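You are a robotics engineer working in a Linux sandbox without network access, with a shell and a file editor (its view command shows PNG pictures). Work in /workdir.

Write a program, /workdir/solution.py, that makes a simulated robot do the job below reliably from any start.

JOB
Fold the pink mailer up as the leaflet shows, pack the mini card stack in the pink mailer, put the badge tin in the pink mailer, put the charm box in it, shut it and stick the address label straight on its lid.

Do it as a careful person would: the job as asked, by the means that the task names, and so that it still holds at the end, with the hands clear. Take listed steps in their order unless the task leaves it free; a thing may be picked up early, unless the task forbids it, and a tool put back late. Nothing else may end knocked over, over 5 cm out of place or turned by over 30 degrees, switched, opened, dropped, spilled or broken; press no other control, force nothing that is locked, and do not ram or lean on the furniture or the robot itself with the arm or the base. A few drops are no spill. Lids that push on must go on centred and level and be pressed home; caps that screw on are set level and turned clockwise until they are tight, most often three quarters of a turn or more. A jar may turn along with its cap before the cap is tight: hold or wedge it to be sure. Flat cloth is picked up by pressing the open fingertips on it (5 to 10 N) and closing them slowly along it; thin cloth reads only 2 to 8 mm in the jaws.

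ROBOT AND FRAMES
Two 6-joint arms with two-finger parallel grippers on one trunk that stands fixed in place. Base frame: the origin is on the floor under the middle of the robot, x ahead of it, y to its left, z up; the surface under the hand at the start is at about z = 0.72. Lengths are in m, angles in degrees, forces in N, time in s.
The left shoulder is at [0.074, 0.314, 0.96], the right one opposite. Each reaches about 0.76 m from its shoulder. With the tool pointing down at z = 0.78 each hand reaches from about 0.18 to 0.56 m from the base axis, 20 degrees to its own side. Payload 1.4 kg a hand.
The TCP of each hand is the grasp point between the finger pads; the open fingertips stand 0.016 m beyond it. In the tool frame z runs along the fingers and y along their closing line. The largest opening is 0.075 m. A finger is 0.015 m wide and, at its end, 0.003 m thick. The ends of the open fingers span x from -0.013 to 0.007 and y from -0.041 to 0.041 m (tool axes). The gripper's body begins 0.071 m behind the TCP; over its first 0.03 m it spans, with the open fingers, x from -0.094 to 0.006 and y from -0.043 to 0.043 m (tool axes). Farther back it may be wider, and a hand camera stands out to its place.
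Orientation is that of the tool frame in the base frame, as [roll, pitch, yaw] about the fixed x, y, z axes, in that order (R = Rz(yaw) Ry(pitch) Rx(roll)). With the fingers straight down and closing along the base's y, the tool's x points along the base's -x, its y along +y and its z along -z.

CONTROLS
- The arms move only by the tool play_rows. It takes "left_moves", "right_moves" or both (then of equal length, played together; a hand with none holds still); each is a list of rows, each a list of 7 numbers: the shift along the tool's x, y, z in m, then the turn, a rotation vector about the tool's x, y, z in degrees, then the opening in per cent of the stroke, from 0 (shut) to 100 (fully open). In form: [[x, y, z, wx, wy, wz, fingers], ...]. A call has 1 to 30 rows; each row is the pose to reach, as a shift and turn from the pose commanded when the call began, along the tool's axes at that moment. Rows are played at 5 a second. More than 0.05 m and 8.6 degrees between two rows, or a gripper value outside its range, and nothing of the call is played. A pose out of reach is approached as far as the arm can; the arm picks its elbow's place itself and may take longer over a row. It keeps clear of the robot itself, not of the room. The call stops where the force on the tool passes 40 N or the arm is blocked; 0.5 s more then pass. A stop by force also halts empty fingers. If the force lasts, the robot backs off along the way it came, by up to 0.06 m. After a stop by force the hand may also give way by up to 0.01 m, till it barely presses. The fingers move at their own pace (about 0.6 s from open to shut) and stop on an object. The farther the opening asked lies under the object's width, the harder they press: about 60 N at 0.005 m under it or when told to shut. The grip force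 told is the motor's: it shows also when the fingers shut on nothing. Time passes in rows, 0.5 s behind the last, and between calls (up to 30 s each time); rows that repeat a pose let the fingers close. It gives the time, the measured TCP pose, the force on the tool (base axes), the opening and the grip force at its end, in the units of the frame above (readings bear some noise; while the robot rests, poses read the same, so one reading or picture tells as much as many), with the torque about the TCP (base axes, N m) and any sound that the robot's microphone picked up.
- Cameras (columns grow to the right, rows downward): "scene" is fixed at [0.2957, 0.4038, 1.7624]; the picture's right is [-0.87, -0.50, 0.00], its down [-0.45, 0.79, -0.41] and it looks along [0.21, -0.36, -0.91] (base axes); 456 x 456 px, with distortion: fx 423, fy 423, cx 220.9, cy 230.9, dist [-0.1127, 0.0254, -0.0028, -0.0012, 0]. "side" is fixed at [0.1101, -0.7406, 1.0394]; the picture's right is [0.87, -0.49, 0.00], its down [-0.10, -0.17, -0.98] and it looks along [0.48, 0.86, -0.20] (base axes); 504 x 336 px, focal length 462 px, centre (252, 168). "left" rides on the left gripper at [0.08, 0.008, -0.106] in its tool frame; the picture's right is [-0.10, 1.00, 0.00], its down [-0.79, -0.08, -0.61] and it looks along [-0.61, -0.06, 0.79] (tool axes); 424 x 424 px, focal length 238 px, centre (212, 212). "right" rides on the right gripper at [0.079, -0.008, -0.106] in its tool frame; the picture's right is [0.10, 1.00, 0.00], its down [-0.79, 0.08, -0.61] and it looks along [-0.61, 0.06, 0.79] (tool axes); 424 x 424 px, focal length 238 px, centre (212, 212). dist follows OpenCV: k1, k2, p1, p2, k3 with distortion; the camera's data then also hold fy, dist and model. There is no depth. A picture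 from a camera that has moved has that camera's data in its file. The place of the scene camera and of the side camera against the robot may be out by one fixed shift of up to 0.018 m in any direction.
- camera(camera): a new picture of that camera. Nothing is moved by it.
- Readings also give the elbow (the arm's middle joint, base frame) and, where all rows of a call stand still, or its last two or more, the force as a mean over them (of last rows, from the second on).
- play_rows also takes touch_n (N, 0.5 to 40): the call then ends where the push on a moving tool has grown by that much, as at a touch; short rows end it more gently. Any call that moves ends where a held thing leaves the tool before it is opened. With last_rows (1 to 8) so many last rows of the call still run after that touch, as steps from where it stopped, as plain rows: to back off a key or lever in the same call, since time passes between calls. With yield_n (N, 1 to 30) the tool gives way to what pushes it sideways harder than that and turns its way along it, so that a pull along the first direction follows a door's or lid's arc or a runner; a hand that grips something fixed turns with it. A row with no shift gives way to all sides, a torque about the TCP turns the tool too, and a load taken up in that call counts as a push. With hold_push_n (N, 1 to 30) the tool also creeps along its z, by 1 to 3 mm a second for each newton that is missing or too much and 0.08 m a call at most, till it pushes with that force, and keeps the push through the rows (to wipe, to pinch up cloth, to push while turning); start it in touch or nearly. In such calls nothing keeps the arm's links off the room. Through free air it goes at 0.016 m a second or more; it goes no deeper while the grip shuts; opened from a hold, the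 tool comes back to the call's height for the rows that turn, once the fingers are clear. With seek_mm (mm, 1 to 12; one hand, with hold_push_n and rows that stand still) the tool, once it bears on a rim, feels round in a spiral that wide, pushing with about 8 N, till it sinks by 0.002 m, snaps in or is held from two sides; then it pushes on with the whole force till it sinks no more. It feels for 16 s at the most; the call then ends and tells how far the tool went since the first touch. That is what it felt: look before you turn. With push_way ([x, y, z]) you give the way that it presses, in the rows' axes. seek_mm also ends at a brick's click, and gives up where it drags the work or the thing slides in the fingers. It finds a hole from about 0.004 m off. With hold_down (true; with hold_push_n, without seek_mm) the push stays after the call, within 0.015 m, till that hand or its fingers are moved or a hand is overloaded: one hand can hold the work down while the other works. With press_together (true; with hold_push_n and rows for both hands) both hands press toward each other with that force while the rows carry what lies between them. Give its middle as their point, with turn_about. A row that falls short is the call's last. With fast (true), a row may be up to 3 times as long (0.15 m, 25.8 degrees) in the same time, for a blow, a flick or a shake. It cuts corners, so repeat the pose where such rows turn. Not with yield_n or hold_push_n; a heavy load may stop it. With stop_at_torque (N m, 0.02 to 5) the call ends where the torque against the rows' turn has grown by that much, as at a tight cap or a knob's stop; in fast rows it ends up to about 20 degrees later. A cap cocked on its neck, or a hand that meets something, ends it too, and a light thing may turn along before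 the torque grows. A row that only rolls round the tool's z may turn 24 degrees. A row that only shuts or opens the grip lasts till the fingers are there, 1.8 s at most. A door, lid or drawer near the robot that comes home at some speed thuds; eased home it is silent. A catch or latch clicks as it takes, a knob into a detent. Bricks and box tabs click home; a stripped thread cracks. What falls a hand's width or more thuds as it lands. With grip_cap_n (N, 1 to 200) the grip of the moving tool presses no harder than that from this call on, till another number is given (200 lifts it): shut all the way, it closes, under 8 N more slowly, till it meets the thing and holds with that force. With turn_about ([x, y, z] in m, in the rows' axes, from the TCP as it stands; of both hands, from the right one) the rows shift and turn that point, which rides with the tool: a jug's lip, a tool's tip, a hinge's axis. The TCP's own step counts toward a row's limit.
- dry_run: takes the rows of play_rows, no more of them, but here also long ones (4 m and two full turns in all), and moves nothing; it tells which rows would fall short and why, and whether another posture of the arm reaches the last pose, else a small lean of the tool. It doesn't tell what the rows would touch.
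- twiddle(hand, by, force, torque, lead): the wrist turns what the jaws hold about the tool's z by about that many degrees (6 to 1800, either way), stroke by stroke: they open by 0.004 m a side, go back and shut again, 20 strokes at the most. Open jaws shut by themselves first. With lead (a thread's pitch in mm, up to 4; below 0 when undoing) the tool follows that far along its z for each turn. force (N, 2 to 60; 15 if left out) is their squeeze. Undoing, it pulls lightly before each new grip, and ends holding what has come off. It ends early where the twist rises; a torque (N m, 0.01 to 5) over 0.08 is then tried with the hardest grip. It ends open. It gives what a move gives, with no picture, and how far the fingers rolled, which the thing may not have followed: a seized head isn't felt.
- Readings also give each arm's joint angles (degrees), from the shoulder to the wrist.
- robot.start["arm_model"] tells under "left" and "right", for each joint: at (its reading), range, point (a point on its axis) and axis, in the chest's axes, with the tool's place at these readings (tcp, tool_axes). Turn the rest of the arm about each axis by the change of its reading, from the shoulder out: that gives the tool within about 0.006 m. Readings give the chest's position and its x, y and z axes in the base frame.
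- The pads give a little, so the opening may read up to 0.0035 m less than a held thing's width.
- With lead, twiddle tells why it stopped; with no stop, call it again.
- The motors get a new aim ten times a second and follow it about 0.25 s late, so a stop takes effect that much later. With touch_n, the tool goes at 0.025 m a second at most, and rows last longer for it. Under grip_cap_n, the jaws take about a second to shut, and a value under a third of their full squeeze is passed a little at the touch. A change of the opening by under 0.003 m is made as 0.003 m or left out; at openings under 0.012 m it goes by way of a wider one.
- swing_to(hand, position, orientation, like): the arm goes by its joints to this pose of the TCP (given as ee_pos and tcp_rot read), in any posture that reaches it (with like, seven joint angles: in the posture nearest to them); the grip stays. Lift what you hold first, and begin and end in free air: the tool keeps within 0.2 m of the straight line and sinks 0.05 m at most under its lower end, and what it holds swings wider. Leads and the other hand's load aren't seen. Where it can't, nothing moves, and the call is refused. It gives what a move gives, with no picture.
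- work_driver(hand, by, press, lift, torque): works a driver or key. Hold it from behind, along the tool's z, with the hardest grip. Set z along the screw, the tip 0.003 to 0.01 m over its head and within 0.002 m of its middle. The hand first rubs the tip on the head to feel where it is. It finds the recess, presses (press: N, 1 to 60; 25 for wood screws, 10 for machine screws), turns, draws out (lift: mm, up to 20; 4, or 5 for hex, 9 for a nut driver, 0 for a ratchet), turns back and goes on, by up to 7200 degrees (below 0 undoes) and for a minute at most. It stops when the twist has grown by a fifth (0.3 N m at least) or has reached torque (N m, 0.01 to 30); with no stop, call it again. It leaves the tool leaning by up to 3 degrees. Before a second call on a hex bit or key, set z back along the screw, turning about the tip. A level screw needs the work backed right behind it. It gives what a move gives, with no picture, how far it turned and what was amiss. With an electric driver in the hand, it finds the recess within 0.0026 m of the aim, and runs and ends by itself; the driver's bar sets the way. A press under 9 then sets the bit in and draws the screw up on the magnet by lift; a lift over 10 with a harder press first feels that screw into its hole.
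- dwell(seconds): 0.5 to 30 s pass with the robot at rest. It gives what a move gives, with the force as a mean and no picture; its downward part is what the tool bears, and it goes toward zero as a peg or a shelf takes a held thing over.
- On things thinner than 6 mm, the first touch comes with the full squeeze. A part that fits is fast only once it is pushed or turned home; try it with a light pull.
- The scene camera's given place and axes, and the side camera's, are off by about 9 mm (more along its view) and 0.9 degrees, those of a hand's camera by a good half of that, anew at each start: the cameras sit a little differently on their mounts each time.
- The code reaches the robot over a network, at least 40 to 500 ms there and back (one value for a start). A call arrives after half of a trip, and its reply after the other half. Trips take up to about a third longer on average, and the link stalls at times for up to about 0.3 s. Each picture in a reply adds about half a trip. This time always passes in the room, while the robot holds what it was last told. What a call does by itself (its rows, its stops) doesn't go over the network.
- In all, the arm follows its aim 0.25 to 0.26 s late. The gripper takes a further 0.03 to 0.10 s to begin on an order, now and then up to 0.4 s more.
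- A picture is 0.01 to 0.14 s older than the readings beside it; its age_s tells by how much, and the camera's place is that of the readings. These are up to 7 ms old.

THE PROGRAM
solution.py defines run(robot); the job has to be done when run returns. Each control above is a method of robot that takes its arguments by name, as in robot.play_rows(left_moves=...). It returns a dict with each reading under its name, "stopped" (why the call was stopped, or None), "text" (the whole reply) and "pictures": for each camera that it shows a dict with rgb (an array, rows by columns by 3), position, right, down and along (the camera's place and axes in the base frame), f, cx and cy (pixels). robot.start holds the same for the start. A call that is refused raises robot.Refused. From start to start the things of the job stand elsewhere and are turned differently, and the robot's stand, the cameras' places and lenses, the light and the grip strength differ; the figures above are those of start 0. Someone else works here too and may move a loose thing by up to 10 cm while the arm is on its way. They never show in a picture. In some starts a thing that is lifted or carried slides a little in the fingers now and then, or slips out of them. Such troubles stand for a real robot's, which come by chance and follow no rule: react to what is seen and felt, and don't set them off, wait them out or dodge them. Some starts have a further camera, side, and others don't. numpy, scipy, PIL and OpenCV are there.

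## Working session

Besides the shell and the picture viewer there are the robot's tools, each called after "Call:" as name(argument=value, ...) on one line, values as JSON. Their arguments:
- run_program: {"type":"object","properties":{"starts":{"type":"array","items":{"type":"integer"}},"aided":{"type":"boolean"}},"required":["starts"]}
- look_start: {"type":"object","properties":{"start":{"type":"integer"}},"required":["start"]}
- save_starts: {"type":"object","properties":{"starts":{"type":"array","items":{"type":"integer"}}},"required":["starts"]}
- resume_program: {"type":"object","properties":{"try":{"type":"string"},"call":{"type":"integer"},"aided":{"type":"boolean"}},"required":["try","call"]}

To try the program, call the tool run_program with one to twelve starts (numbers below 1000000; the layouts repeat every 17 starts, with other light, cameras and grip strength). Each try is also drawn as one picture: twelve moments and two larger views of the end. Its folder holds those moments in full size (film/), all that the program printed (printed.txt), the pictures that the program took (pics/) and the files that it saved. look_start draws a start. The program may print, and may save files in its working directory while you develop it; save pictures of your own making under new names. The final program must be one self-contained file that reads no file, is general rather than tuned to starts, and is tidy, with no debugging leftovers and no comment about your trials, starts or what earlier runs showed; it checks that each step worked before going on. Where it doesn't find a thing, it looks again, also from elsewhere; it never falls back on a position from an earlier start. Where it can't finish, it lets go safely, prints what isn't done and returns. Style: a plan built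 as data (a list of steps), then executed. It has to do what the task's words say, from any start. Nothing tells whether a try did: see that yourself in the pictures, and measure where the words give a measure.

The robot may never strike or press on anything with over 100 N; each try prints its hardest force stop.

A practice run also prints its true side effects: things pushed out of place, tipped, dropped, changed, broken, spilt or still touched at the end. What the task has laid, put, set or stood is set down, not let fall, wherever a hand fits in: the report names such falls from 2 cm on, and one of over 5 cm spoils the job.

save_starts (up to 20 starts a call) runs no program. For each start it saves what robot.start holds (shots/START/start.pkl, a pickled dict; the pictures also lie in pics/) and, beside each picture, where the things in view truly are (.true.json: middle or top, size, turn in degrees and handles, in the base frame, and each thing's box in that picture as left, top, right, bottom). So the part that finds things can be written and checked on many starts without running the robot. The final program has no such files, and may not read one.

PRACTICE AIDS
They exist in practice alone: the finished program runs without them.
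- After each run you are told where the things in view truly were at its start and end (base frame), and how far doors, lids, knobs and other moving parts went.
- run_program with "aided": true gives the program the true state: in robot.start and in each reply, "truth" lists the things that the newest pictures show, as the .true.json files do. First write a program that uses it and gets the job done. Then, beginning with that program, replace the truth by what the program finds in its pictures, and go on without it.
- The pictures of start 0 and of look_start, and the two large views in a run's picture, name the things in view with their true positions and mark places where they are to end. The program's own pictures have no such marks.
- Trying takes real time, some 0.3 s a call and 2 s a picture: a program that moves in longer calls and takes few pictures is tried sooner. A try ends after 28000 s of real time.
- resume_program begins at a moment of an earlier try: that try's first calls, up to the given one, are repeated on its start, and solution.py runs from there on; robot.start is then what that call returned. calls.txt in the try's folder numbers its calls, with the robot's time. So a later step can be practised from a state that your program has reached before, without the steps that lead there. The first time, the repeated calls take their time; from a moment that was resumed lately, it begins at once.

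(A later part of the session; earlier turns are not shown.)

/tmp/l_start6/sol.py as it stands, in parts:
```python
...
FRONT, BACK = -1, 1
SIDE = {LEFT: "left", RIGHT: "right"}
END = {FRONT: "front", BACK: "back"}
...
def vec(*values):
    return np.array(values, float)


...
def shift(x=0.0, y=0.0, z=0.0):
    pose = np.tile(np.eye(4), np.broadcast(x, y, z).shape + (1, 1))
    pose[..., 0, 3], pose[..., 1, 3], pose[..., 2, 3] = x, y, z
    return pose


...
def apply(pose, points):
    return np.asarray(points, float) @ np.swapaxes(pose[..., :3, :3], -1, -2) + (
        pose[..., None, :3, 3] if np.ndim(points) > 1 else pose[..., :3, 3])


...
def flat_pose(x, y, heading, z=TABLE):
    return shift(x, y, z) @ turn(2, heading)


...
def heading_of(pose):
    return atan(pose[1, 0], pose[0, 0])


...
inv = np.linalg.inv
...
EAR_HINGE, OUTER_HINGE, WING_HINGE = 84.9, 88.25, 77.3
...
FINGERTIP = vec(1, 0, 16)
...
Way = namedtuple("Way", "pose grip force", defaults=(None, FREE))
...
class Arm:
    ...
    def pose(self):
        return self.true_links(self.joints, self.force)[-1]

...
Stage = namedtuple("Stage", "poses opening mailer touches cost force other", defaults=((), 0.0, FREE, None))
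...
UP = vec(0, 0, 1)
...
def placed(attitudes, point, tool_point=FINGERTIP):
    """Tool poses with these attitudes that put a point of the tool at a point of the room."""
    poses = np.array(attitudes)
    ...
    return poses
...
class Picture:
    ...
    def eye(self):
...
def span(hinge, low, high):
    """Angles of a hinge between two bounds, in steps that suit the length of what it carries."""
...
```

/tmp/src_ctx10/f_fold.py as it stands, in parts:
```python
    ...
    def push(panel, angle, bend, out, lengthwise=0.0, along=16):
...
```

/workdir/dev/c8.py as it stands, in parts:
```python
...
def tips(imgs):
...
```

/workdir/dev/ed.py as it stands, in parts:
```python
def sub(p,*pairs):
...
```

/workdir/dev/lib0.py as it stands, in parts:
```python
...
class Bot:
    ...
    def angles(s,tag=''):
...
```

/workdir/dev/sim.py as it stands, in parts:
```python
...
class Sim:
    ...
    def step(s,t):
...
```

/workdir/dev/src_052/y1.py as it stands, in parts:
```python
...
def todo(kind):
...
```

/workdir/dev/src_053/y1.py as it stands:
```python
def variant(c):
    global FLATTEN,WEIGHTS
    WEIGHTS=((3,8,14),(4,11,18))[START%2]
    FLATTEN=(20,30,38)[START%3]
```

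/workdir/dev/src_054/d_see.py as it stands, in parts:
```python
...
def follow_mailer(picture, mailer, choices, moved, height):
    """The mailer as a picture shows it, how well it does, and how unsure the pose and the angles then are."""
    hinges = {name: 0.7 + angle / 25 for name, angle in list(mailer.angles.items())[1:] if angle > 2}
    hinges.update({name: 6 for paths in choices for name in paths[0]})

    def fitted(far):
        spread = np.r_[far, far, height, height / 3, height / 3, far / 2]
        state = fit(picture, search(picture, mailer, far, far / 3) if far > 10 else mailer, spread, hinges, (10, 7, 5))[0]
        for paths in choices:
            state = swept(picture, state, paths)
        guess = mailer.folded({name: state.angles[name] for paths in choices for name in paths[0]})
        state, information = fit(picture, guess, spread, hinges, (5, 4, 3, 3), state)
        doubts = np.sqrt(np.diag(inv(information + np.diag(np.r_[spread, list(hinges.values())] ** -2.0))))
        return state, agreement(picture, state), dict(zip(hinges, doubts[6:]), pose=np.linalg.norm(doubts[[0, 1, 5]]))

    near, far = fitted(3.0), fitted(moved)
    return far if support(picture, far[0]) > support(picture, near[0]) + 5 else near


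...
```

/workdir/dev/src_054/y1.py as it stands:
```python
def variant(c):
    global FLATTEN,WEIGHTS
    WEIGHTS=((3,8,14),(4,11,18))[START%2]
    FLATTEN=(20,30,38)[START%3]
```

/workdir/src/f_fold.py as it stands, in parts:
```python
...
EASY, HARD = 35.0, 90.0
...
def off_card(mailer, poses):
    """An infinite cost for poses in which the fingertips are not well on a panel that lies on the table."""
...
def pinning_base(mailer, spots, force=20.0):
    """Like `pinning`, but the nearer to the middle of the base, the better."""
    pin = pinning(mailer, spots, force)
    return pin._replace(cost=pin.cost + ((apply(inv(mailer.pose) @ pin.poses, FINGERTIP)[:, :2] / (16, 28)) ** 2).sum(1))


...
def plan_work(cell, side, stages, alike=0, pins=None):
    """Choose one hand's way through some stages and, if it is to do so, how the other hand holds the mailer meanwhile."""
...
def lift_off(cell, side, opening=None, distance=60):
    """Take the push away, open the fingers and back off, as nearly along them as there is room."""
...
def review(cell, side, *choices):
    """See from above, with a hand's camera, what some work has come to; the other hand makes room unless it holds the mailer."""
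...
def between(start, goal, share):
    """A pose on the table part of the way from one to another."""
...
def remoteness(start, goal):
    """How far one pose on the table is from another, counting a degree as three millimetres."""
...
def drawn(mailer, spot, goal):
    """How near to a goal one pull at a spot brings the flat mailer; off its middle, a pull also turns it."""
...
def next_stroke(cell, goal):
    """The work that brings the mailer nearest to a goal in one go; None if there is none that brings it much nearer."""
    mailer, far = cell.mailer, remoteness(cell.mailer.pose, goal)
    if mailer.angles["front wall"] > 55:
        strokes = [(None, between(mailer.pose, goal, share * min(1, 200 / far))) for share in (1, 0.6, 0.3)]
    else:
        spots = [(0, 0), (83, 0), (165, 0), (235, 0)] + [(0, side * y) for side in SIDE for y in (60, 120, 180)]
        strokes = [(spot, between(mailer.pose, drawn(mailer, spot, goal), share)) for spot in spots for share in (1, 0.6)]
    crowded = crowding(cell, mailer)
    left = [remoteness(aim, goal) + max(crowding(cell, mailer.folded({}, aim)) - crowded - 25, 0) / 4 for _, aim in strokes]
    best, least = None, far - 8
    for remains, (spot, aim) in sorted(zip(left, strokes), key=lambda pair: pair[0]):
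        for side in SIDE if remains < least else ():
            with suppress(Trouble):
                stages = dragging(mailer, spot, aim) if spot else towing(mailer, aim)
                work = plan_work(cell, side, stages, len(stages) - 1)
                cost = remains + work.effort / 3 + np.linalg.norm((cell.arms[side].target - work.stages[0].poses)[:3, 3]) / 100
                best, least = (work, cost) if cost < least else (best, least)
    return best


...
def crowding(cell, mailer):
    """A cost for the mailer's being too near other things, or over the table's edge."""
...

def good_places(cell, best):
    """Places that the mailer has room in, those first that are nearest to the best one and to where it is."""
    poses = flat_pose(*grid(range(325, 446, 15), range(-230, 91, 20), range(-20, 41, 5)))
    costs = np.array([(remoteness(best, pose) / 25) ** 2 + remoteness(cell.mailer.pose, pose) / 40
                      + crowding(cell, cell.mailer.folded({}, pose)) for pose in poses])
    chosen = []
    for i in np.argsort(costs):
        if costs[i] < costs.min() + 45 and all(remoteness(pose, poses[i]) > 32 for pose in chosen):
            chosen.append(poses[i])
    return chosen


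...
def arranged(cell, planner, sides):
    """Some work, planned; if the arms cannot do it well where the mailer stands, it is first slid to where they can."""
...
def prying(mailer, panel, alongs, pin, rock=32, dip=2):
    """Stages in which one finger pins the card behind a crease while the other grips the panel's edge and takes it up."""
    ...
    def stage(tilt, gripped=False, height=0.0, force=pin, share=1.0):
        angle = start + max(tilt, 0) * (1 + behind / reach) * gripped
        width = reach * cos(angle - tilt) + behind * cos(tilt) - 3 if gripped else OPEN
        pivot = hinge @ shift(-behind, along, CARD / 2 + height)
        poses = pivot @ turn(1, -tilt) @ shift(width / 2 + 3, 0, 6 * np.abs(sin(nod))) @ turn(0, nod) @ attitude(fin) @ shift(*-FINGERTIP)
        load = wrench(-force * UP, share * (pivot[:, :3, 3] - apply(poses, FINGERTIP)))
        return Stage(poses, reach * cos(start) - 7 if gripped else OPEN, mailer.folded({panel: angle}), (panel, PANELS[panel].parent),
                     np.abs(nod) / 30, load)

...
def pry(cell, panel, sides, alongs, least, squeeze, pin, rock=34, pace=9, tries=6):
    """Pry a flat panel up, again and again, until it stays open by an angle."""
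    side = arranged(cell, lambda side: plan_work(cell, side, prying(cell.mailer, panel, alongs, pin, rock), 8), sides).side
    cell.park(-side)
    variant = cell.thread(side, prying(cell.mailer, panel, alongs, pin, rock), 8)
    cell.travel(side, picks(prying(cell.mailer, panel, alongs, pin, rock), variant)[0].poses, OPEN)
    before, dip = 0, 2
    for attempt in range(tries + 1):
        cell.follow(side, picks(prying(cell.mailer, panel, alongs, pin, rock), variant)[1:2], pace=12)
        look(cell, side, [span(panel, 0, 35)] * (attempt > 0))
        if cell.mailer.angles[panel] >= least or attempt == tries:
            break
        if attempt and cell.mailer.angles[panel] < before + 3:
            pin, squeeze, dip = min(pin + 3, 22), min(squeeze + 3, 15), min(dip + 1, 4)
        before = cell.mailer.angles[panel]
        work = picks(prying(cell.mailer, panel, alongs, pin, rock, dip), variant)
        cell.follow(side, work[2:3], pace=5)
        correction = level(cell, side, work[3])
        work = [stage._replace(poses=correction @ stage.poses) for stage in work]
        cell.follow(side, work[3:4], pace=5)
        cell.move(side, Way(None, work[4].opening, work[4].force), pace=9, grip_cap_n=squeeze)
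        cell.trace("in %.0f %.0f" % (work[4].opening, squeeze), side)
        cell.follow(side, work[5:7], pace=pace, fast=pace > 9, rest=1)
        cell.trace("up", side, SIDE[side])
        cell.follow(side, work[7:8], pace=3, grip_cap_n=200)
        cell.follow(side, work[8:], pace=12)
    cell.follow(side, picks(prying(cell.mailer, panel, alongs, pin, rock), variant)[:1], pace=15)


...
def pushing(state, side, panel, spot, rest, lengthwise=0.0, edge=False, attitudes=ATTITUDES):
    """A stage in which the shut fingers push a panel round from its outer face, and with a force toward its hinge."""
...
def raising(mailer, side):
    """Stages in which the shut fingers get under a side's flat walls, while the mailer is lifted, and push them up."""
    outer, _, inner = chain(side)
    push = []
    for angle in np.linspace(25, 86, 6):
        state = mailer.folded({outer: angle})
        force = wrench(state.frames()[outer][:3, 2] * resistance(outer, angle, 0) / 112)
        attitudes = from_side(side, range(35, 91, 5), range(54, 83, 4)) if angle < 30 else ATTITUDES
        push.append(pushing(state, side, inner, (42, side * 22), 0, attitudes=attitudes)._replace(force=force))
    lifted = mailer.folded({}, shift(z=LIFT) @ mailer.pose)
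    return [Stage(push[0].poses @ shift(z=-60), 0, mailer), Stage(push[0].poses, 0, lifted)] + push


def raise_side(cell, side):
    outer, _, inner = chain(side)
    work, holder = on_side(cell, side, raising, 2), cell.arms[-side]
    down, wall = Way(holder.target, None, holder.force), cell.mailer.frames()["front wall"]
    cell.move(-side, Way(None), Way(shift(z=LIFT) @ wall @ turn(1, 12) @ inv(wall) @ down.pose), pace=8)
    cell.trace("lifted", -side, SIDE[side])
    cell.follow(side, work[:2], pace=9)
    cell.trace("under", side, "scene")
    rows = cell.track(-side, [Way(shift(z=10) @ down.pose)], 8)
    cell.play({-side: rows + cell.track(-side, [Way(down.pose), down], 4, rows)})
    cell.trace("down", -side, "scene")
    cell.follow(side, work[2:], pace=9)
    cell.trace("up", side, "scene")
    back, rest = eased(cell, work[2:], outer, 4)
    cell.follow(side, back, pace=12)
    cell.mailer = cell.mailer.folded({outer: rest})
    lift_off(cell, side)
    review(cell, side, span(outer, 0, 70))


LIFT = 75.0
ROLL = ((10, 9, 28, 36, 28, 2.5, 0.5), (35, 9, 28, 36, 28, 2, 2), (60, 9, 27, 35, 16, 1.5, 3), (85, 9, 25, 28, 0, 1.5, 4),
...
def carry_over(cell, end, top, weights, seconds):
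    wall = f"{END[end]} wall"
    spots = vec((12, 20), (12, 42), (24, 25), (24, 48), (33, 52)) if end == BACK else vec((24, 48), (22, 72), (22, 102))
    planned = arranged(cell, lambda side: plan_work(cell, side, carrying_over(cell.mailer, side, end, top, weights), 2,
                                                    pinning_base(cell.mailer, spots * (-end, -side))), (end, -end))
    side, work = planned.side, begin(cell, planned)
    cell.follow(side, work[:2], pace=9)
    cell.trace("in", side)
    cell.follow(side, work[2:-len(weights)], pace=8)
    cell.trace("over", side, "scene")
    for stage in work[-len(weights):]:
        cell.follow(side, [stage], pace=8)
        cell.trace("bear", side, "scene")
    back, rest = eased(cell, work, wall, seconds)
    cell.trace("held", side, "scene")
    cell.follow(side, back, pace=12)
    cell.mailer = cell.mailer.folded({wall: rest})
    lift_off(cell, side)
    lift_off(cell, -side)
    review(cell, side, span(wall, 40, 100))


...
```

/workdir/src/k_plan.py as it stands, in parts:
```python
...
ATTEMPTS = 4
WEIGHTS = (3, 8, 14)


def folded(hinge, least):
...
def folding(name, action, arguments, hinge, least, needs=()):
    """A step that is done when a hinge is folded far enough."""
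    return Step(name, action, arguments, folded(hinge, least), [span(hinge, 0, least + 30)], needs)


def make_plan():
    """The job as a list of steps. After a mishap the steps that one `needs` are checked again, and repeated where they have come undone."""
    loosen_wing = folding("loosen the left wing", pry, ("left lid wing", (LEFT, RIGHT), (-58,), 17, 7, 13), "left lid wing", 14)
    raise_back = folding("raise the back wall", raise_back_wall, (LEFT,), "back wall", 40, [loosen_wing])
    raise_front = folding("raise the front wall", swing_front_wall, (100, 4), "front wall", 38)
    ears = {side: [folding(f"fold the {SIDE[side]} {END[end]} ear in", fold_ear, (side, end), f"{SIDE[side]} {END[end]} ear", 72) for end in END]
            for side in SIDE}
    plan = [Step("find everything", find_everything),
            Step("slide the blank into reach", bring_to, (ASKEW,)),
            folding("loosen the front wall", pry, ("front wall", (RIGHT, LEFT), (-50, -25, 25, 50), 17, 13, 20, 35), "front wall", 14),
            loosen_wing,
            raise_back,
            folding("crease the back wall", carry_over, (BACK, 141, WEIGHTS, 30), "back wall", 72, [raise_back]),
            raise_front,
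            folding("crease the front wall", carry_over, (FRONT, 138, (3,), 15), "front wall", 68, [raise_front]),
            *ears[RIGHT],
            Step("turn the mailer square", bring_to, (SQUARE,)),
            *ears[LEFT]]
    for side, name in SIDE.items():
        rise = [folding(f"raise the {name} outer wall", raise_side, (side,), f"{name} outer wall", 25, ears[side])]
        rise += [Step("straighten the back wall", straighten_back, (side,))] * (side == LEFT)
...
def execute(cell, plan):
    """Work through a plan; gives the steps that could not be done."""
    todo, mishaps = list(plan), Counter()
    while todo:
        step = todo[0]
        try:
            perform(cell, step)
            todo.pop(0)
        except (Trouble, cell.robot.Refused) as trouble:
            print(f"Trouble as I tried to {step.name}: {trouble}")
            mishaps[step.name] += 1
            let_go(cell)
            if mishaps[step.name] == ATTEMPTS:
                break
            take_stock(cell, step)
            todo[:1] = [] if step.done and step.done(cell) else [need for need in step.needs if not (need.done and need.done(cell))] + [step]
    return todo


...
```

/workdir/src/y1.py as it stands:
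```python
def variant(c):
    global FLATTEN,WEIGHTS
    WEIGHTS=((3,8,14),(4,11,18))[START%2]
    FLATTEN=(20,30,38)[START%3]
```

```bash
cd /workdir/dev; python3 - <<'E'
from ed import sub
sub('src/f_fold.py',
("                     np.abs(nod) / 30, load)","                     np.abs(nod) / 30 + (HARD + 5) * (nod != 0), load)"),
("""    side = arranged(cell, lambda side: plan_work(cell, side, prying(cell.mailer, panel, alongs, pin, rock), 8), sides).side
""","""    alongs = [alongs[(cell.attempt - 1) % len(alongs)]] if cell.attempt else alongs
    side = arranged(cell, lambda side: plan_work(cell, side, prying(cell.mailer, panel, alongs, pin, rock), 8), sides).side
"""),
("""        if cell.mailer.angles[panel] >= least or attempt == tries:
            break
        if attempt and cell.mailer.angles[panel] < before + 3:
            pin, squeeze, dip = min(pin + 3, 22), min(squeeze + 3, 15), min(dip + 1, 4)
""","""        stuck = attempt and cell.mailer.angles[panel] < before + 3
        if cell.mailer.angles[panel] >= least or attempt == tries or stuck and dip == 4:
            break
        if stuck:
            pin, squeeze, dip = min(pin + 3, 22), min(squeeze + 3, 15), dip + 1
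"""),
("pushing(state, side, inner, (42, side * 22), 0,","pushing(state, side, inner, (42, side * 30), 0,"),
("return [Stage(push[0].poses @ shift(z=-60), 0, mailer), Stage(push[0].poses, 0, lifted)] + push","return [Stage(shift(*side * 52 * mailer.pose[:3, 1] - 6 * UP) @ push[0].poses, 0, mailer), Stage(push[0].poses, 0, lifted)] + push"),
("Way(shift(z=LIFT) @ wall @","Way(shift(z=LIFT + 12 * cell.attempt) @ wall @"),("LIFT = 75.0","LIFT = 84.0"),
("""    return pin._replace(cost=pin.cost + ((apply(inv(mailer.pose) @ pin.poses, FINGERTIP)[:, :2] / (16, 28)) ** 2).sum(1))
""","""    tips = apply(inv(mailer.pose) @ pin.poses, FINGERTIP)[:, :2]
    return pin._replace(cost=pin.cost + ((tips / (16, 28)) ** 2).sum(1) + HARD * (np.abs(tips[:, 1]) > EAR_HINGE))
"""),
("vec((24, 48), (22, 72), (22, 102))","vec((24, 48), (22, 60), (22, 72), (22, 102))"),
("pinning_base(cell.mailer, spots * (-end, -side))), (end, -end))","pinning_base(cell.mailer, spots * (-end, -side), 20 if end == BACK else 25)), (end, -end))"),
("""    review(cell, side, span(wall, 40, 100))""","""    splayed = [{f"{name} {END[end]} ear": angle for name in SIDE.values()} for angle in range(-24, 1, 4)]
    review(cell, side, span(wall, 40, 92), splayed)"""),
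("""    if mailer.angles["front wall"] > 55:
        strokes = [(None, between(mailer.pose, goal, share * min(1, 200 / far))) for share in (1, 0.6, 0.3)]
    else:
        spots = [(0, 0), (83, 0), (165, 0), (235, 0)] + [(0, side * y) for side in SIDE for y in (60, 120, 180)]
        strokes = [(spot, between(mailer.pose, drawn(mailer, spot, goal), share)) for spot in spots for share in (1, 0.6)]
    crowded = crowding(cell, mailer)
    left = [remoteness(aim, goal) + max(crowding(cell, mailer.folded({}, aim)) - crowded - 25, 0) / 4 for _, aim in strokes]
""","""    spots = [(0, 0), (83, 0), (165, 0), (235, 0)] + [(0, side * y) for side in SIDE for y in (60, 120, 180)]
    strokes = [(spot, between(mailer.pose, drawn(mailer, spot, goal), share)) for spot in spots for share in (1, 0.6)
               if np.isfinite(off_card(mailer, placed(np.eye(4), apply(mailer.pose, vec(*spot, 0)))))]
    if mailer.angles["front wall"] > 55:
        aims = goal, flat_pose(*goal[:2, 3], heading_of(mailer.pose)), flat_pose(*mailer.pose[:2, 3], heading_of(goal))
        strokes += [(None, between(mailer.pose, aim, share * min(1, 200 / far))) for aim in aims for share in (1, 0.6, 0.3)]
    left = [remoteness(aim, goal) + sweeping(cell, aim) / 4 + 15 * bool(spot and mailer.angles["front wall"] > 55) for spot, aim in strokes]
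"""),
("""def good_places(cell, best):""","""def sweeping(cell, goal):
    \"\"\"A cost for the mailer's coming nearer to other things than it is, on its straight way to a goal.\"\"\"
    costs = [crowding(cell, cell.mailer.folded({}, between(cell.mailer.pose, goal, share))) for share in np.linspace(0, 1, 6)]
    return max(max(costs) - costs[0] - 25, 0)


def good_places(cell, best):"""),
)
sub('src/k_plan.py',("WEIGHTS = (3, 8, 14)\n",""),("(BACK, 141, WEIGHTS, 30)","(BACK, 141, (3, 8, 12), 30)"),("(-50, -25, 25, 50)","(-25, 25, -50, 50)"),("[span(hinge, 0, least + 30)]","[span(hinge, 0, least + (20 if hinge in (\"front wall\", \"back wall\") and least > 60 else 30))]"),
("        step = todo[0]\n","        step = todo[0]\n        cell.attempt = mishaps[step.name]\n"))
E
echo "def variant(c): pass" > ../src/y1.py; cat full.sh; cat ../src/g_pack.py
```

```text
#!/bin/bash
# full.sh "G-dict" layouts... : whole flow on the mock, 2 at a time; logs in /tmp/full_N.txt
cd /workdir; G=$1; shift
printf "%s\n" "$@" | xargs -P2 -I{} sh -c "timeout 270 python3 dev/loc2.py {} x_dev.py y1.py film=0 \"G=$G\" mu_table=.45 mu_finger=.7 > /tmp/full_{}.txt 2>&1"
for l in "$@"; do echo -n "$l: "; awk '/^>>/{s=$0; sub(/>> /,"",s)} /slide [0-9]/{n++} /TROUBLE/{t=$0; sub(/ *TROUBLE /,"",t); gsub(/the /,"",t); printf "[%s: %s] ", s, substr(t,1,40)} /SOUND/{printf "<%s> ", s} /Error/{print} / done /{t1=$2} /^near/{h=$0; sub(/.*hits/,"",h)} END{print "END",s,t1,"slides",n,h}' /tmp/full_$l.txt | tr -d "'"; done
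# ---------------------------------------------------------------- packing

SLACK = 7.0


def carrying(cell, side, *legs):
    """Work of several legs, with free travel between them, in which a hand keeps the same grip on a thing."""
    legs = [[stage._replace(other=ALONE) for stage in leg] for leg in legs]
    cost = sum(cell.rate_alike(side, leg)[1] for leg in legs)
    if not np.isfinite(cost).any():
        raise Trouble(f"no clear way for the {SIDE[side]} hand")
    return Work(cost.min(), side, [[pick(stage, cost.argmin()) for stage in leg] for leg in legs], None, cell.mailer)


def in_mailer(cell, point):
    return (np.abs(apply(inv(cell.mailer.pose), point)[:2]) < (HALF_DEPTH, WING_HINGE)).all()


def pile(cell):
    """The pose of an item set on what lies in the middle of the mailer already, in the mailer's frame."""
    tops = [pose[2, 3] + MAT_TOP + ITEM_HEIGHT for pose in cell.packed.values() if np.linalg.norm(pose[:2, 3]) < 60]
    return flat_pose(7, 0, 90, max(tops + [CARD]) - MAT_TOP)


def fetching(cell, name, lengthwise):
    """Stages that take an item by two sides, and stages that set it on the pile in the mailer, leaning away from the lid."""
    width, disc = THINGS[name].size[0 if lengthwise else 1], not THINGS[name].ranges[2]
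    yaw, nod, cant, fin = grid(range(90 * lengthwise, 360, 30 if disc else 180), range(0, 64, 7), range(-12, 13, 3), (90, -90))
    opening, cost = min(width + 20, OPEN), ((nod - 14) / 14) ** 2 + (cant / 2.5) ** 2 + 8 * lengthwise
    take = skimming(turn(0, cant) @ attitude(0, 0, nod), (MAT_TOP + 3) * UP, 0, opening)
    take = cell.places[name] @ turn(2, yaw) @ shift(z=-0.4 * np.abs(cant)) @ take
    lay = skimming(turn(1, -7) @ attitude(fin, fin, np.minimum(nod, 42)), (MAT_TOP + 5) * UP, 0, width)
    lay = cell.mailer.pose @ shift(*pile(cell)[:3, 3]) @ lay
    over = shift(z=WALL_HEIGHT + 22 - MAT_TOP - pile(cell)[2, 3] + np.maximum(nod - 42, 0)) @ shift(*-6 * cell.mailer.pose[:3, 0]) @ lay
    yielding = cell.mailer.folded({"front wall": 84, "lid": min(cell.mailer.angles["lid"], 0) - 5, "tuck flap": min(cell.mailer.angles["tuck flap"], 0) - 10})
    return ([Stage(shift(z=height) @ take @ shift(z=-back), opening, cell.mailer, (name, "mat"), cost)
             for height, back in ((15, 40), (0, 0), (12, 0), (30, 55))],
            [Stage(poses, width + SLACK, yielding, ("front wall", "back wall", "lid", "base"))
             for poses in (shift(*-25 * cell.mailer.pose[:3, 0] + 10 * UP) @ over, over, lay)])


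def plan_packing(cell, side, name):
    length, width = THINGS[name].size[:2]
    work = easiest(lambda lengthwise: carrying(cell, side, *fetching(cell, name, lengthwise)), (False, True)[:1 + (width < length < OPEN - 10)])
    if work is None:
        raise Trouble(f"the {SIDE[side]} hand cannot get at the {name}")
    return work


def spot(cell, side, name):
    """Find a thing anew: with a hand's camera or, failing that, with the scene camera and the arms out of the way."""
    picture = photograph(cell, side)
    pose = locate(picture, THINGS[name], cell.places[name], (120, 120, THINGS[name].ranges[2]))
    cell.found(picture, name, pose)
    if pose is not None:
        return note_place(cell, name, pose)
    seek(cell, [name])


def approach(cell, side, name):
    """Bring a hand over an item, going by its own camera; gives the stages that take it and those that lay it down."""
    for _ in range(4):
        expected, (take, lay) = cell.places[name], plan_packing(cell, side, name).stages
        cell.travel(side, take[0].poses, take[0].opening)
        spot(cell, side, name)
        if remoteness(expected, cell.places[name]) < 25:
            if not np.allclose(cell.arms[side].target, take[0].poses, atol=3):
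                cell.travel(side, take[0].poses, take[0].opening)
            return [stage._replace(poses=cell.places[name] @ inv(expected) @ stage.poses) for stage in take], lay
    raise Trouble(f"the {name} does not stay where it was seen")


def pack(cell, name):
    side = arranged(cell, lambda side: plan_packing(cell, side, name), (LEFT, RIGHT)).side
    cell.park(-side)
    take, lay = approach(cell, side, name)
    arm, planned = cell.arms[side], lay[0].mailer

    def check_grip():
        if abs(arm.width + SLACK - lay[0].opening) > 6:
            raise Trouble(f"the {name} is not in the fingers")

    rows = cell.track(side, [Way(shift(z=8) @ take[1].poses @ shift(z=-16))], 10)
    cell.play({side: rows + cell.track(side, ways_of(take[1:2]), 4, rows)})
    cell.trace("at", side, SIDE[side])
    cell.move(side, Way(None, 0), rest=6, grip_cap_n=18)
    cell.trace("grip", side, SIDE[side])
    check_grip()
    cell.move(side, *[Way(stage.poses) for stage in take[2:]], pace=12)
    cell.blocks.pop(name)
    cell.carried = side, take
    arm.burden = np.r_[FINGERTIP - (0, 0, 6), THINGS[name].size[0] / 2]
    cell.travel(side, lay[0].poses, pace=9)
    check_grip()
    look(cell, side)
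    lay = following(cell, lay, planned)
    rows = cell.track(side, [Way(lay[1].poses), Way(shift(z=12) @ lay[2].poses)], 8)
    cell.play({side: rows + cell.track(side, [Way(lay[2].poses)], 4, rows)})
    cell.trace("down", side, SIDE[side])
    check_grip()
    cell.move(side, Way(None, lay[0].opening), rest=2, grip_cap_n=200)
    arm.burden, cell.carried = EMPTY, None
    cell.follow(side, lay[1::-1], pace=10)
    cell.move(side, Way(None, OPEN))
    picture = photograph(cell, side)
    pose = locate(picture, THINGS[name], cell.mailer.pose @ pile(cell), (50, 70, THINGS[name].ranges[2]))
    cell.found(picture, name, pose)
    if pose is None or not in_mailer(cell, pose[:3, 3]):
        raise Trouble(f"the {name} is not seen in the mailer")
    cell.packed[name] = inv(cell.mailer.pose) @ pose


def find_item(cell, name):
    """Find an item after a mishap: it may lie in the mailer already."""
    pose = locate(photograph(cell), THINGS[name], cell.mailer.pose @ pile(cell), (40, 70, THINGS[name].ranges[2]))
    if pose is not None and in_mailer(cell, pose[:3, 3]):
        cell.packed[name] = inv(cell.mailer.pose) @ pose
        cell.blocks.pop(name, None)
    else:
        seek(cell, [name])


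# ---------------------------------------------------------------- shutting

def gripping_lid(mailer, side):
    """A stage in which the fingers reach down over the tuck flap and grip the lid."""
    along, tilt, flip = grid(side * vec(0, 25, 50), range(-24, 25, 8), (1, -1))
    return Stage(gripping(mailer.frames()["lid"], LID_DEPTH - 9, along, tilt, flip), 40, mailer, ("lid", "tuck flap"),
                 (tilt / 16) ** 2 + (along / 25) ** 2, FREE, ALONE)


def follow_braced(cell, side, stages, pace, backed=None):
    """Follow stages while the other hand, which grips the work or stands behind it, pushes back as hard."""
    arm, other = cell.arms[side], cell.arms[-side]
    rows = cell.track(side, ways_of(stages), pace)
    levers = apply(arm.true_links(np.array([joints for joints, _, _ in rows]))[-1], FINGERTIP) - apply(other.target, FINGERTIP)
    back = cell.mailer.pose[:3, 0]
    cell.play({side: rows, -side: [(other.aim, other.grip, wrench(-force[:3], lever) if backed is None else wrench(-back * max(force[:3] @ back, 0)))
                                   for (_, _, force), lever in zip(rows, levers)]})


def fold_wing(cell, side, top=172, seconds=10):
    wing = f"{SIDE[side]} lid wing"
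    work = begin(cell, arranged(cell, lambda side: plan_work(cell, side, turning_in(cell.mailer, side, wing, (38, -side * 52), top), 2,
                                                             gripping_lid(cell.mailer, -side)), [side]))
    cell.follow(side, work[:2], pace=9)
    cell.trace("in", side, SIDE[side])
    follow_braced(cell, side, work[2:] + [work[-1]._replace(force=1.3 * work[-1].force)], 9)
    back, rest = eased(cell, work, wing, seconds)
    cell.trace("held", side, "scene")
    follow_braced(cell, side, back, 12)
    cell.mailer = cell.mailer.folded({wing: rest})
    lift_off(cell, side)
    lift_off(cell, -side, 40, 85)
    review(cell, side, span(wing, 0, 120))


def creasing(mailer, side, top):
    """Stages in which the fingers grip the tuck flap from its side and turn it down, leaning the lid back."""
    flap = "tuck flap"
    out, tilt, flip = grid((24, 34), range(20, 111, 10), (1, -1))

    def stage(angle, opening=0.0):
        state = mailer.folded({flap: angle, "lid": mailer.angles["lid"] - 22 * angle / top})
        return Stage(gripping(state.frames()[flap], out, side * 58, side * tilt, flip), opening, state, (flap, f"{SIDE[side]} lid wing"),
                     ((tilt - 60) / 40) ** 2)

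    around = stage(mailer.angles[flap], 34)
    return [around._replace(poses=around.poses @ shift(z=-55)), around] + [stage(angle) for angle in np.linspace(mailer.angles[flap], top, 9)]


def crease_tuck(cell, top=110, seconds=6):
    planned = arranged(cell, lambda side: plan_work(cell, side, creasing(cell.mailer, side, top), 10, gripping_front(cell.mailer, side, 6)), (RIGHT, LEFT))
    side, work = planned.side, begin(cell, planned)
    cell.follow(side, work[:2], pace=7)
    cell.trace("at", side, SIDE[side])
    cell.move(side, Way(None, 0), rest=1, grip_cap_n=200)
    cell.follow(side, work[2:], pace=9)
    cell.trace("turn", side, "scene")
    back, rest = eased(cell, work[2:], "tuck flap", seconds)
    cell.follow(side, back[:-1], pace=12)
    cell.mailer = cell.mailer.folded({"tuck flap": rest})
    lift_off(cell, side, 34)
    lift_off(cell, -side, 34)
    review(cell, side, span("lid", -20, 20), span("tuck flap", 0, 90))


def shutting(mailer, side):
    """Stages that pinch the tuck flap toward the lid, swing both down until the flap is behind the front wall, and press the lid home."""
    flap, nods = "tuck flap", range(-45, 46, 5)
    ajar, bent, along = mailer.angles["lid"], mailer.angles[flap], side * 10

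    def pinch(lid, tuck, out, slack, wall=90):
        lid, tuck = max(lid, ajar), max(tuck, bent)
        state, lean = mailer.folded({"back wall": wall, "lid": lid, flap: tuck}), np.clip(lid - 22, 0, 34)
        frames, point = state.frames(), state.point(flap, out, along, -CARD / 2)
        width = (apply(inv(frames["lid"]), point)[2] + CARD / 2) / cos(lid - lean)
        stage = straddling(state, point, 180, -lean, min(width + slack, OPEN), (flap, "lid", "front wall"), nods)
        across = resistance(flap, tuck, bent) / out
        moment = resistance("lid", lid, ajar) - across * (out + LID_DEPTH * cos(tuck))
        if slack < 0:
            drive = frames["lid"][:3, 2] * moment / (LID_DEPTH + out * cos(tuck) - width * sin(lid - lean))
        else:
            drive = frames[flap][:3, 0] * moment / LID_DEPTH / sin(tuck)
        return stage._replace(force=wrench(across * frames[flap][:3, 2] + drive))

    def press(lid, tuck, lean, opening, force):
        state = mailer.folded({"back wall": 90, "lid": lid, flap: tuck})
        stage = straddling(state, state.point("lid", LID_DEPTH - 36, along, -CARD / 2), 180, -lean, opening, (flap, "lid", "front wall"), nods, -1)
        return stage._replace(force=wrench(force * state.frames()["lid"][:3, 2]))

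    stages = [pinch(*values) for values in ((ajar, bent, 28, OPEN, mailer.angles["back wall"]), (ajar + 4, bent + 12, 32, OPEN), (ajar + 7, 86, 34, OPEN),
                                            (ajar + 11, 108, 35, OPEN), (16, 114, 37, 6), (28, 116, 37, -2), (40, 116, 37, -5), (50, 116, 37, -5),
                                            (58, 116, 37, -5), (66, 112, 37, -4))]
    stages += [press(*values) for values in ((74, 100, 26, 45, 2), (80, 95, 16, 56, 2.5), (86, 92, 8, 70, 3), (91, 90, 5, OPEN, 4), (92, 90, 5, OPEN, 8))]
    clear = shift(*-14 * mailer.frames()[flap][:3, 2]) @ stages[0].poses
    return [Stage(shift(z=height) @ clear, OPEN, mailer, (flap,)) for height in (40, 0)] + stages


def backing(mailer, side):
    """A stage in which the shut fingers stand behind the middle of the back wall."""
    return pushing(mailer, side, "back wall", (46, side * 8), mailer.angles["back wall"])._replace(other=ALONE)


LID_IN_DOUBT = [{"lid": 90, "tuck flap": 90}] + [{"lid": lid, "tuck flap": tuck} for lid in range(-8, 90, 4) for tuck in range(40, 111, 20)]


def shut_lid(cell):
    planned = arranged(cell, lambda side: plan_work(cell, side, shutting(cell.mailer, side), 16, backing(cell.mailer, -side)), (RIGHT, LEFT))
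    side, work = planned.side, begin(cell, planned)
    for a, b in ((0, 3), (3, 5), (5, 7), (7, 9), (9, 11), (11, 14), (14, 17)):
        follow_braced(cell, side, work[a:b], 7, vec(1, 1, 0))
        cell.trace("shut", side, "scene")
        cell.trace("back", -side)
    cell.wait(2)
    cell.mailer = work[-1].mailer
    lift_off(cell, -side)
    lift_off(cell, side)
    review(cell, side, LID_IN_DOUBT)
```

```bash
cd /workdir/dev; python3 - <<'E'
from ed import sub
sub('src/f_fold.py',("""    lift_off(cell, -side)
    review(cell, side, span(wall, 0, 90))""","""    lift_off(cell, -side)
    review(cell, side, span(wall, 0, 90), span("tuck flap", -35, 0))"""))
sub('src/d_see.py',("hinges = {name: 0.7 + angle / 25 for name, angle in list(mailer.angles.items())[1:] if angle > 2}","hinges = {name: 0.7 + abs(angle) / 25 for name, angle in list(mailer.angles.items())[1:] if not -5 <= angle <= 2}"))
E
sed -i 's/timeout 270/timeout ${T:-270}/' full.sh; cd ..; time T=520 dev/full.sh "{'TRIES':2}" 6 0; cat src/h_label.py
```

```text
6: <roll the left inner wall in> <roll the right inner wall in> END press the label on t1071 slides 10  [(lf-1_0, badge tin), (lf-1_0, charm box), (lf-1_0, mini card stack), (lf-1_1, tuck_flap), (lf1_0, badge tin), (lf1_0, charm box), (lf1_0, mini card stack), (lf1_1, left_outer_wall), (lf1_1, tuck_flap), (lrail, lid), (lrail, table), (rcap3, tuck_flap), (rf-1_1, front_wall), (rf-1_1, right_outer_wall), (rf-1_1, right_wall_top), (rf-1_1, tuck_flap), (rf1_1, front_wall), (rf1_1, right_front_ear), (rf1_1, tuck_flap), (rrail, lid), (rrail, tuck_flap)]
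0: <roll the left inner wall in> <roll the right inner wall in> END press the label on t1062 slides 11  [(lf-1_0, badge tin), (lf-1_0, charm box), (lf-1_0, mini card stack), (lf-1_1, tuck_flap), (lf1_0, badge tin), (lf1_0, charm box), (lf1_0, mat), (lf1_0, mini card stack), (lf1_1, left_outer_wall), (lf1_1, tuck_flap), (lrail, lid), (rf-1_1, front_wall), (rf-1_1, right_outer_wall), (rf-1_1, right_wall_top), (rf-1_1, tuck_flap), (rf1_1, front_wall), (rf1_1, right_front_ear), (rf1_1, tuck_flap), (rrail, right_front_ear), (rrail, tuck_flap)]
# ---------------------------------------------------------------- labelling

LABEL = "address label"
LABEL_GRIP = shift(14 - LABEL_LENGTH / 2)
BARE_LABEL = Thing([Face(("white", "paper"), *rim(oblong(LABEL_LENGTH, LABEL_WIDTH), 0))], (0, 0, 0), 0, None)


def examine(cell, side, name, distance=200):
    """Bring a hand's camera over a thing and find its place there."""
    for _ in range(3):
        expected, centre = cell.places[name], apply(cell.places[name], vec(0, 0, THINGS[name].size[2]))
        cell.travel(side, overlooking(cell, side, centre, (distance, distance + 40)), OPEN)
        spot(cell, side, name)
        if remoteness(expected, cell.places[name]) < 45:
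            return
    raise Trouble(f"the {name} does not stay where it was seen")


def label_place(mailer):
    """Where the leaflet shows the label on the lid."""
    return mailer.frames()["lid"] @ shift(HALF_DEPTH, -19, -CARD / 2) @ turn(1, 180)


def labelling(cell):
    """Stages that take the label by the end that stands out from the feeder and draw it off, and stages that lay it on the lid."""
    yaw, pitch, fin = grid(range(-40, 41, 10), range(25, 56, 5), (90, -90))
    grips = LABEL_GRIP @ turn(2, yaw) @ attitude(fin, 0, 90 - pitch) @ shift(*-FINGERTIP)
    cost, label = (yaw / 8) ** 2 + ((pitch - 30) / 8) ** 2, cell.places[LABEL] @ shift(z=FEEDER_TOP)
    lid = label_place(cell.mailer)
    return ([Stage(label @ motion @ grips @ shift(z=-back), opening, cell.mailer, touches, cost)
             for motion, back, opening, touches in ((shift(z=5), 45, 36, ()), (shift(), 0, 36, (LABEL,)), (shift(), 0, 0, (LABEL,)),
                                                    (shift(-10, 0, 12), 0, 0, (LABEL,)), (shift(-15, 0, 70), 0, 0, ()))],
            [Stage(lid @ motion @ grips, opening, cell.mailer, ("lid",))
             for motion, opening in ((shift(-3, 0, 75), 0), (shift(-3, 0, 4), 0), (shift(-3, 0, 7), 8), (shift(-20, 0, 7), 8), (shift(-24, 0, 45), 8))])


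def dabbing(mailer, spots, force):
    """A stage in which the shut fingers press on the label at one of some spots, given in its frame."""
    attitudes = flat_pose(0, 0, heading_of(mailer.pose), 0) @ ATTITUDES[-ATTITUDES[:, 2, 2] > cos(50)]
    down = np.concatenate([skimming(attitudes, apply(label_place(mailer), vec(*spot, 0))) for spot in spots])
    return Stage(down, 0, mailer, ("lid",), 8 * (1 + down[:, 2, 2]), wrench(-force * UP), ALONE)


def plan_labelling(cell, side):
    work = carrying(cell, side, *labelling(cell))
    pin = holding(cell, -side, dabbing(cell.mailer, [(24, 0)], 4), work.stages[1])
    return work._replace(effort=work.effort + cell.effort, pin=pin)


def lay_label(cell):
    side = arranged(cell, lambda side: plan_labelling(cell, side), (RIGHT, LEFT)).side
    arm = cell.arms[side]
    cell.park(-side)
    examine(cell, side, LABEL)
    work = plan_labelling(cell, side)
    take, lay = work.stages
    cell.travel(side, take[0].poses, take[0].opening)
    cell.follow(side, take[1:2], pace=6)
    cell.move(side, Way(None, 0), rest=3, grip_cap_n=10)
    cell.follow(side, take[3:4], pace=3)
    cell.follow(side, take[4:], pace=8)
    cell.trace("peeled", side, "scene")
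    cell.carried = side, [take[0], take[1], take[3], take[4]]
    gripped = inv(take[2].poses) @ cell.places[LABEL] @ shift(z=FEEDER_TOP) @ LABEL_GRIP
    pitch = np.degrees(np.arcsin(abs(gripped[2, 2])))
    nominal = gripped @ turn(1, pitch + 4) @ inv(LABEL_GRIP)
    arm.burden = np.r_[nominal[:3, 3], 44]
    cell.travel(side, lay[0].poses, pace=8)
    arm.burden = EMPTY
    cell.travel(-side, standoff(cell.mailer, work.pin), 0)
    picture = look(cell, -side)
    *lay, pin = following(cell, lay + [work.pin], work.mailer)
    if not cell.mock:
        held = locate(picture, BARE_LABEL, arm.pose @ nominal, (25, 25, 30))
        say("   label in hand", picture.rating, held is not None and six_of(inv(arm.pose @ nominal) @ held))
        if held is None:
            raise Trouble("the label is not in the fingers")
        lay = [stage._replace(poses=stage.poses @ nominal @ inv(held) @ arm.pose) for stage in lay]
    cell.move(side, Way(shift(z=50) @ lay[1].poses), pace=8)
    cell.follow(side, lay[1:2], pace=4)
    cell.trace("laid", side, SIDE[-side])
    rows = cell.track(-side, [Way(shift(z=8) @ pin.poses)], 12)
    cell.play({-side: rows + cell.track(-side, [Way(pin.poses), Way(None, None, pin.force)], 4, rows)})
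    cell.trace("pinned", -side, SIDE[-side])
    cell.carried = None
    cell.follow(side, lay[2:3], rest=2, grip_cap_n=200)
    cell.follow(side, lay[3:], pace=5)
    cell.trace("let go", side, SIDE[-side])
    lift_off(cell, -side)


def dabbing_all(mailer):
    dabs = [dabbing(mailer, [spot], 4) for spot in ((0, 0), (-28, 0), (-28, 18), (28, 18), (28, -18), (-28, -18))]
    return [dabs[0]._replace(poses=shift(z=50) @ dabs[0].poses, force=FREE)] + [
        dab._replace(poses=shift(z=height) @ dab.poses, force=share * dab.force) for dab in dabs for height, share in ((14, 0), (4, 0), (0, 1), (14, 0))]


def press_label(cell):
    planned = arranged(cell, lambda side: plan_work(cell, side, dabbing_all(cell.mailer), 24), (LEFT, RIGHT))
    side, work = planned.side, begin(cell, planned)
    cell.follow(side, work, pace=6)
    lift_off(cell, side)
    for hand in SIDE:
        cell.park(hand)
    picture = look(cell)
    if not cell.mock:
        pose = locate(picture, BARE_LABEL, label_place(cell.mailer), (30, 30, 30))
        say("   label on lid", picture.rating, pose is not None and six_of(inv(label_place(cell.mailer)) @ pose))
        if pose is None:
            raise Trouble("the label is not seen on the lid")
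real	3m6.114s
user	6m6.282s
sys	0m0.293s
```

```bash
cd /workdir; sed -i 's/printf "%s\\n", *//' dev/full.sh; sed -i 's/"slides",n,h}/"slides",n}/' dev/full.sh; time T=280 dev/full.sh "{'TRIES':2}" 16 13 3 8
```

```text
16: [roll the left inner wall in: it has not come out as it should] [roll the left inner wall in: it has not come out as it should] END roll the left inner wall in t690 slides 20
13: <roll the left inner wall in> <roll the right inner wall in> [shut the lid: arms cannot get at work] [shut the lid: arms cannot get at work] END shut the lid t999 slides 25
3: <roll the left inner wall in> <roll the right inner wall in> END press the label on t1098 slides 20
8: <roll the left inner wall in> <roll the right inner wall in> END pack the mini card stack t847 slides 27
real	8m6.009s
user	14m23.699s
sys	0m0.626s
```

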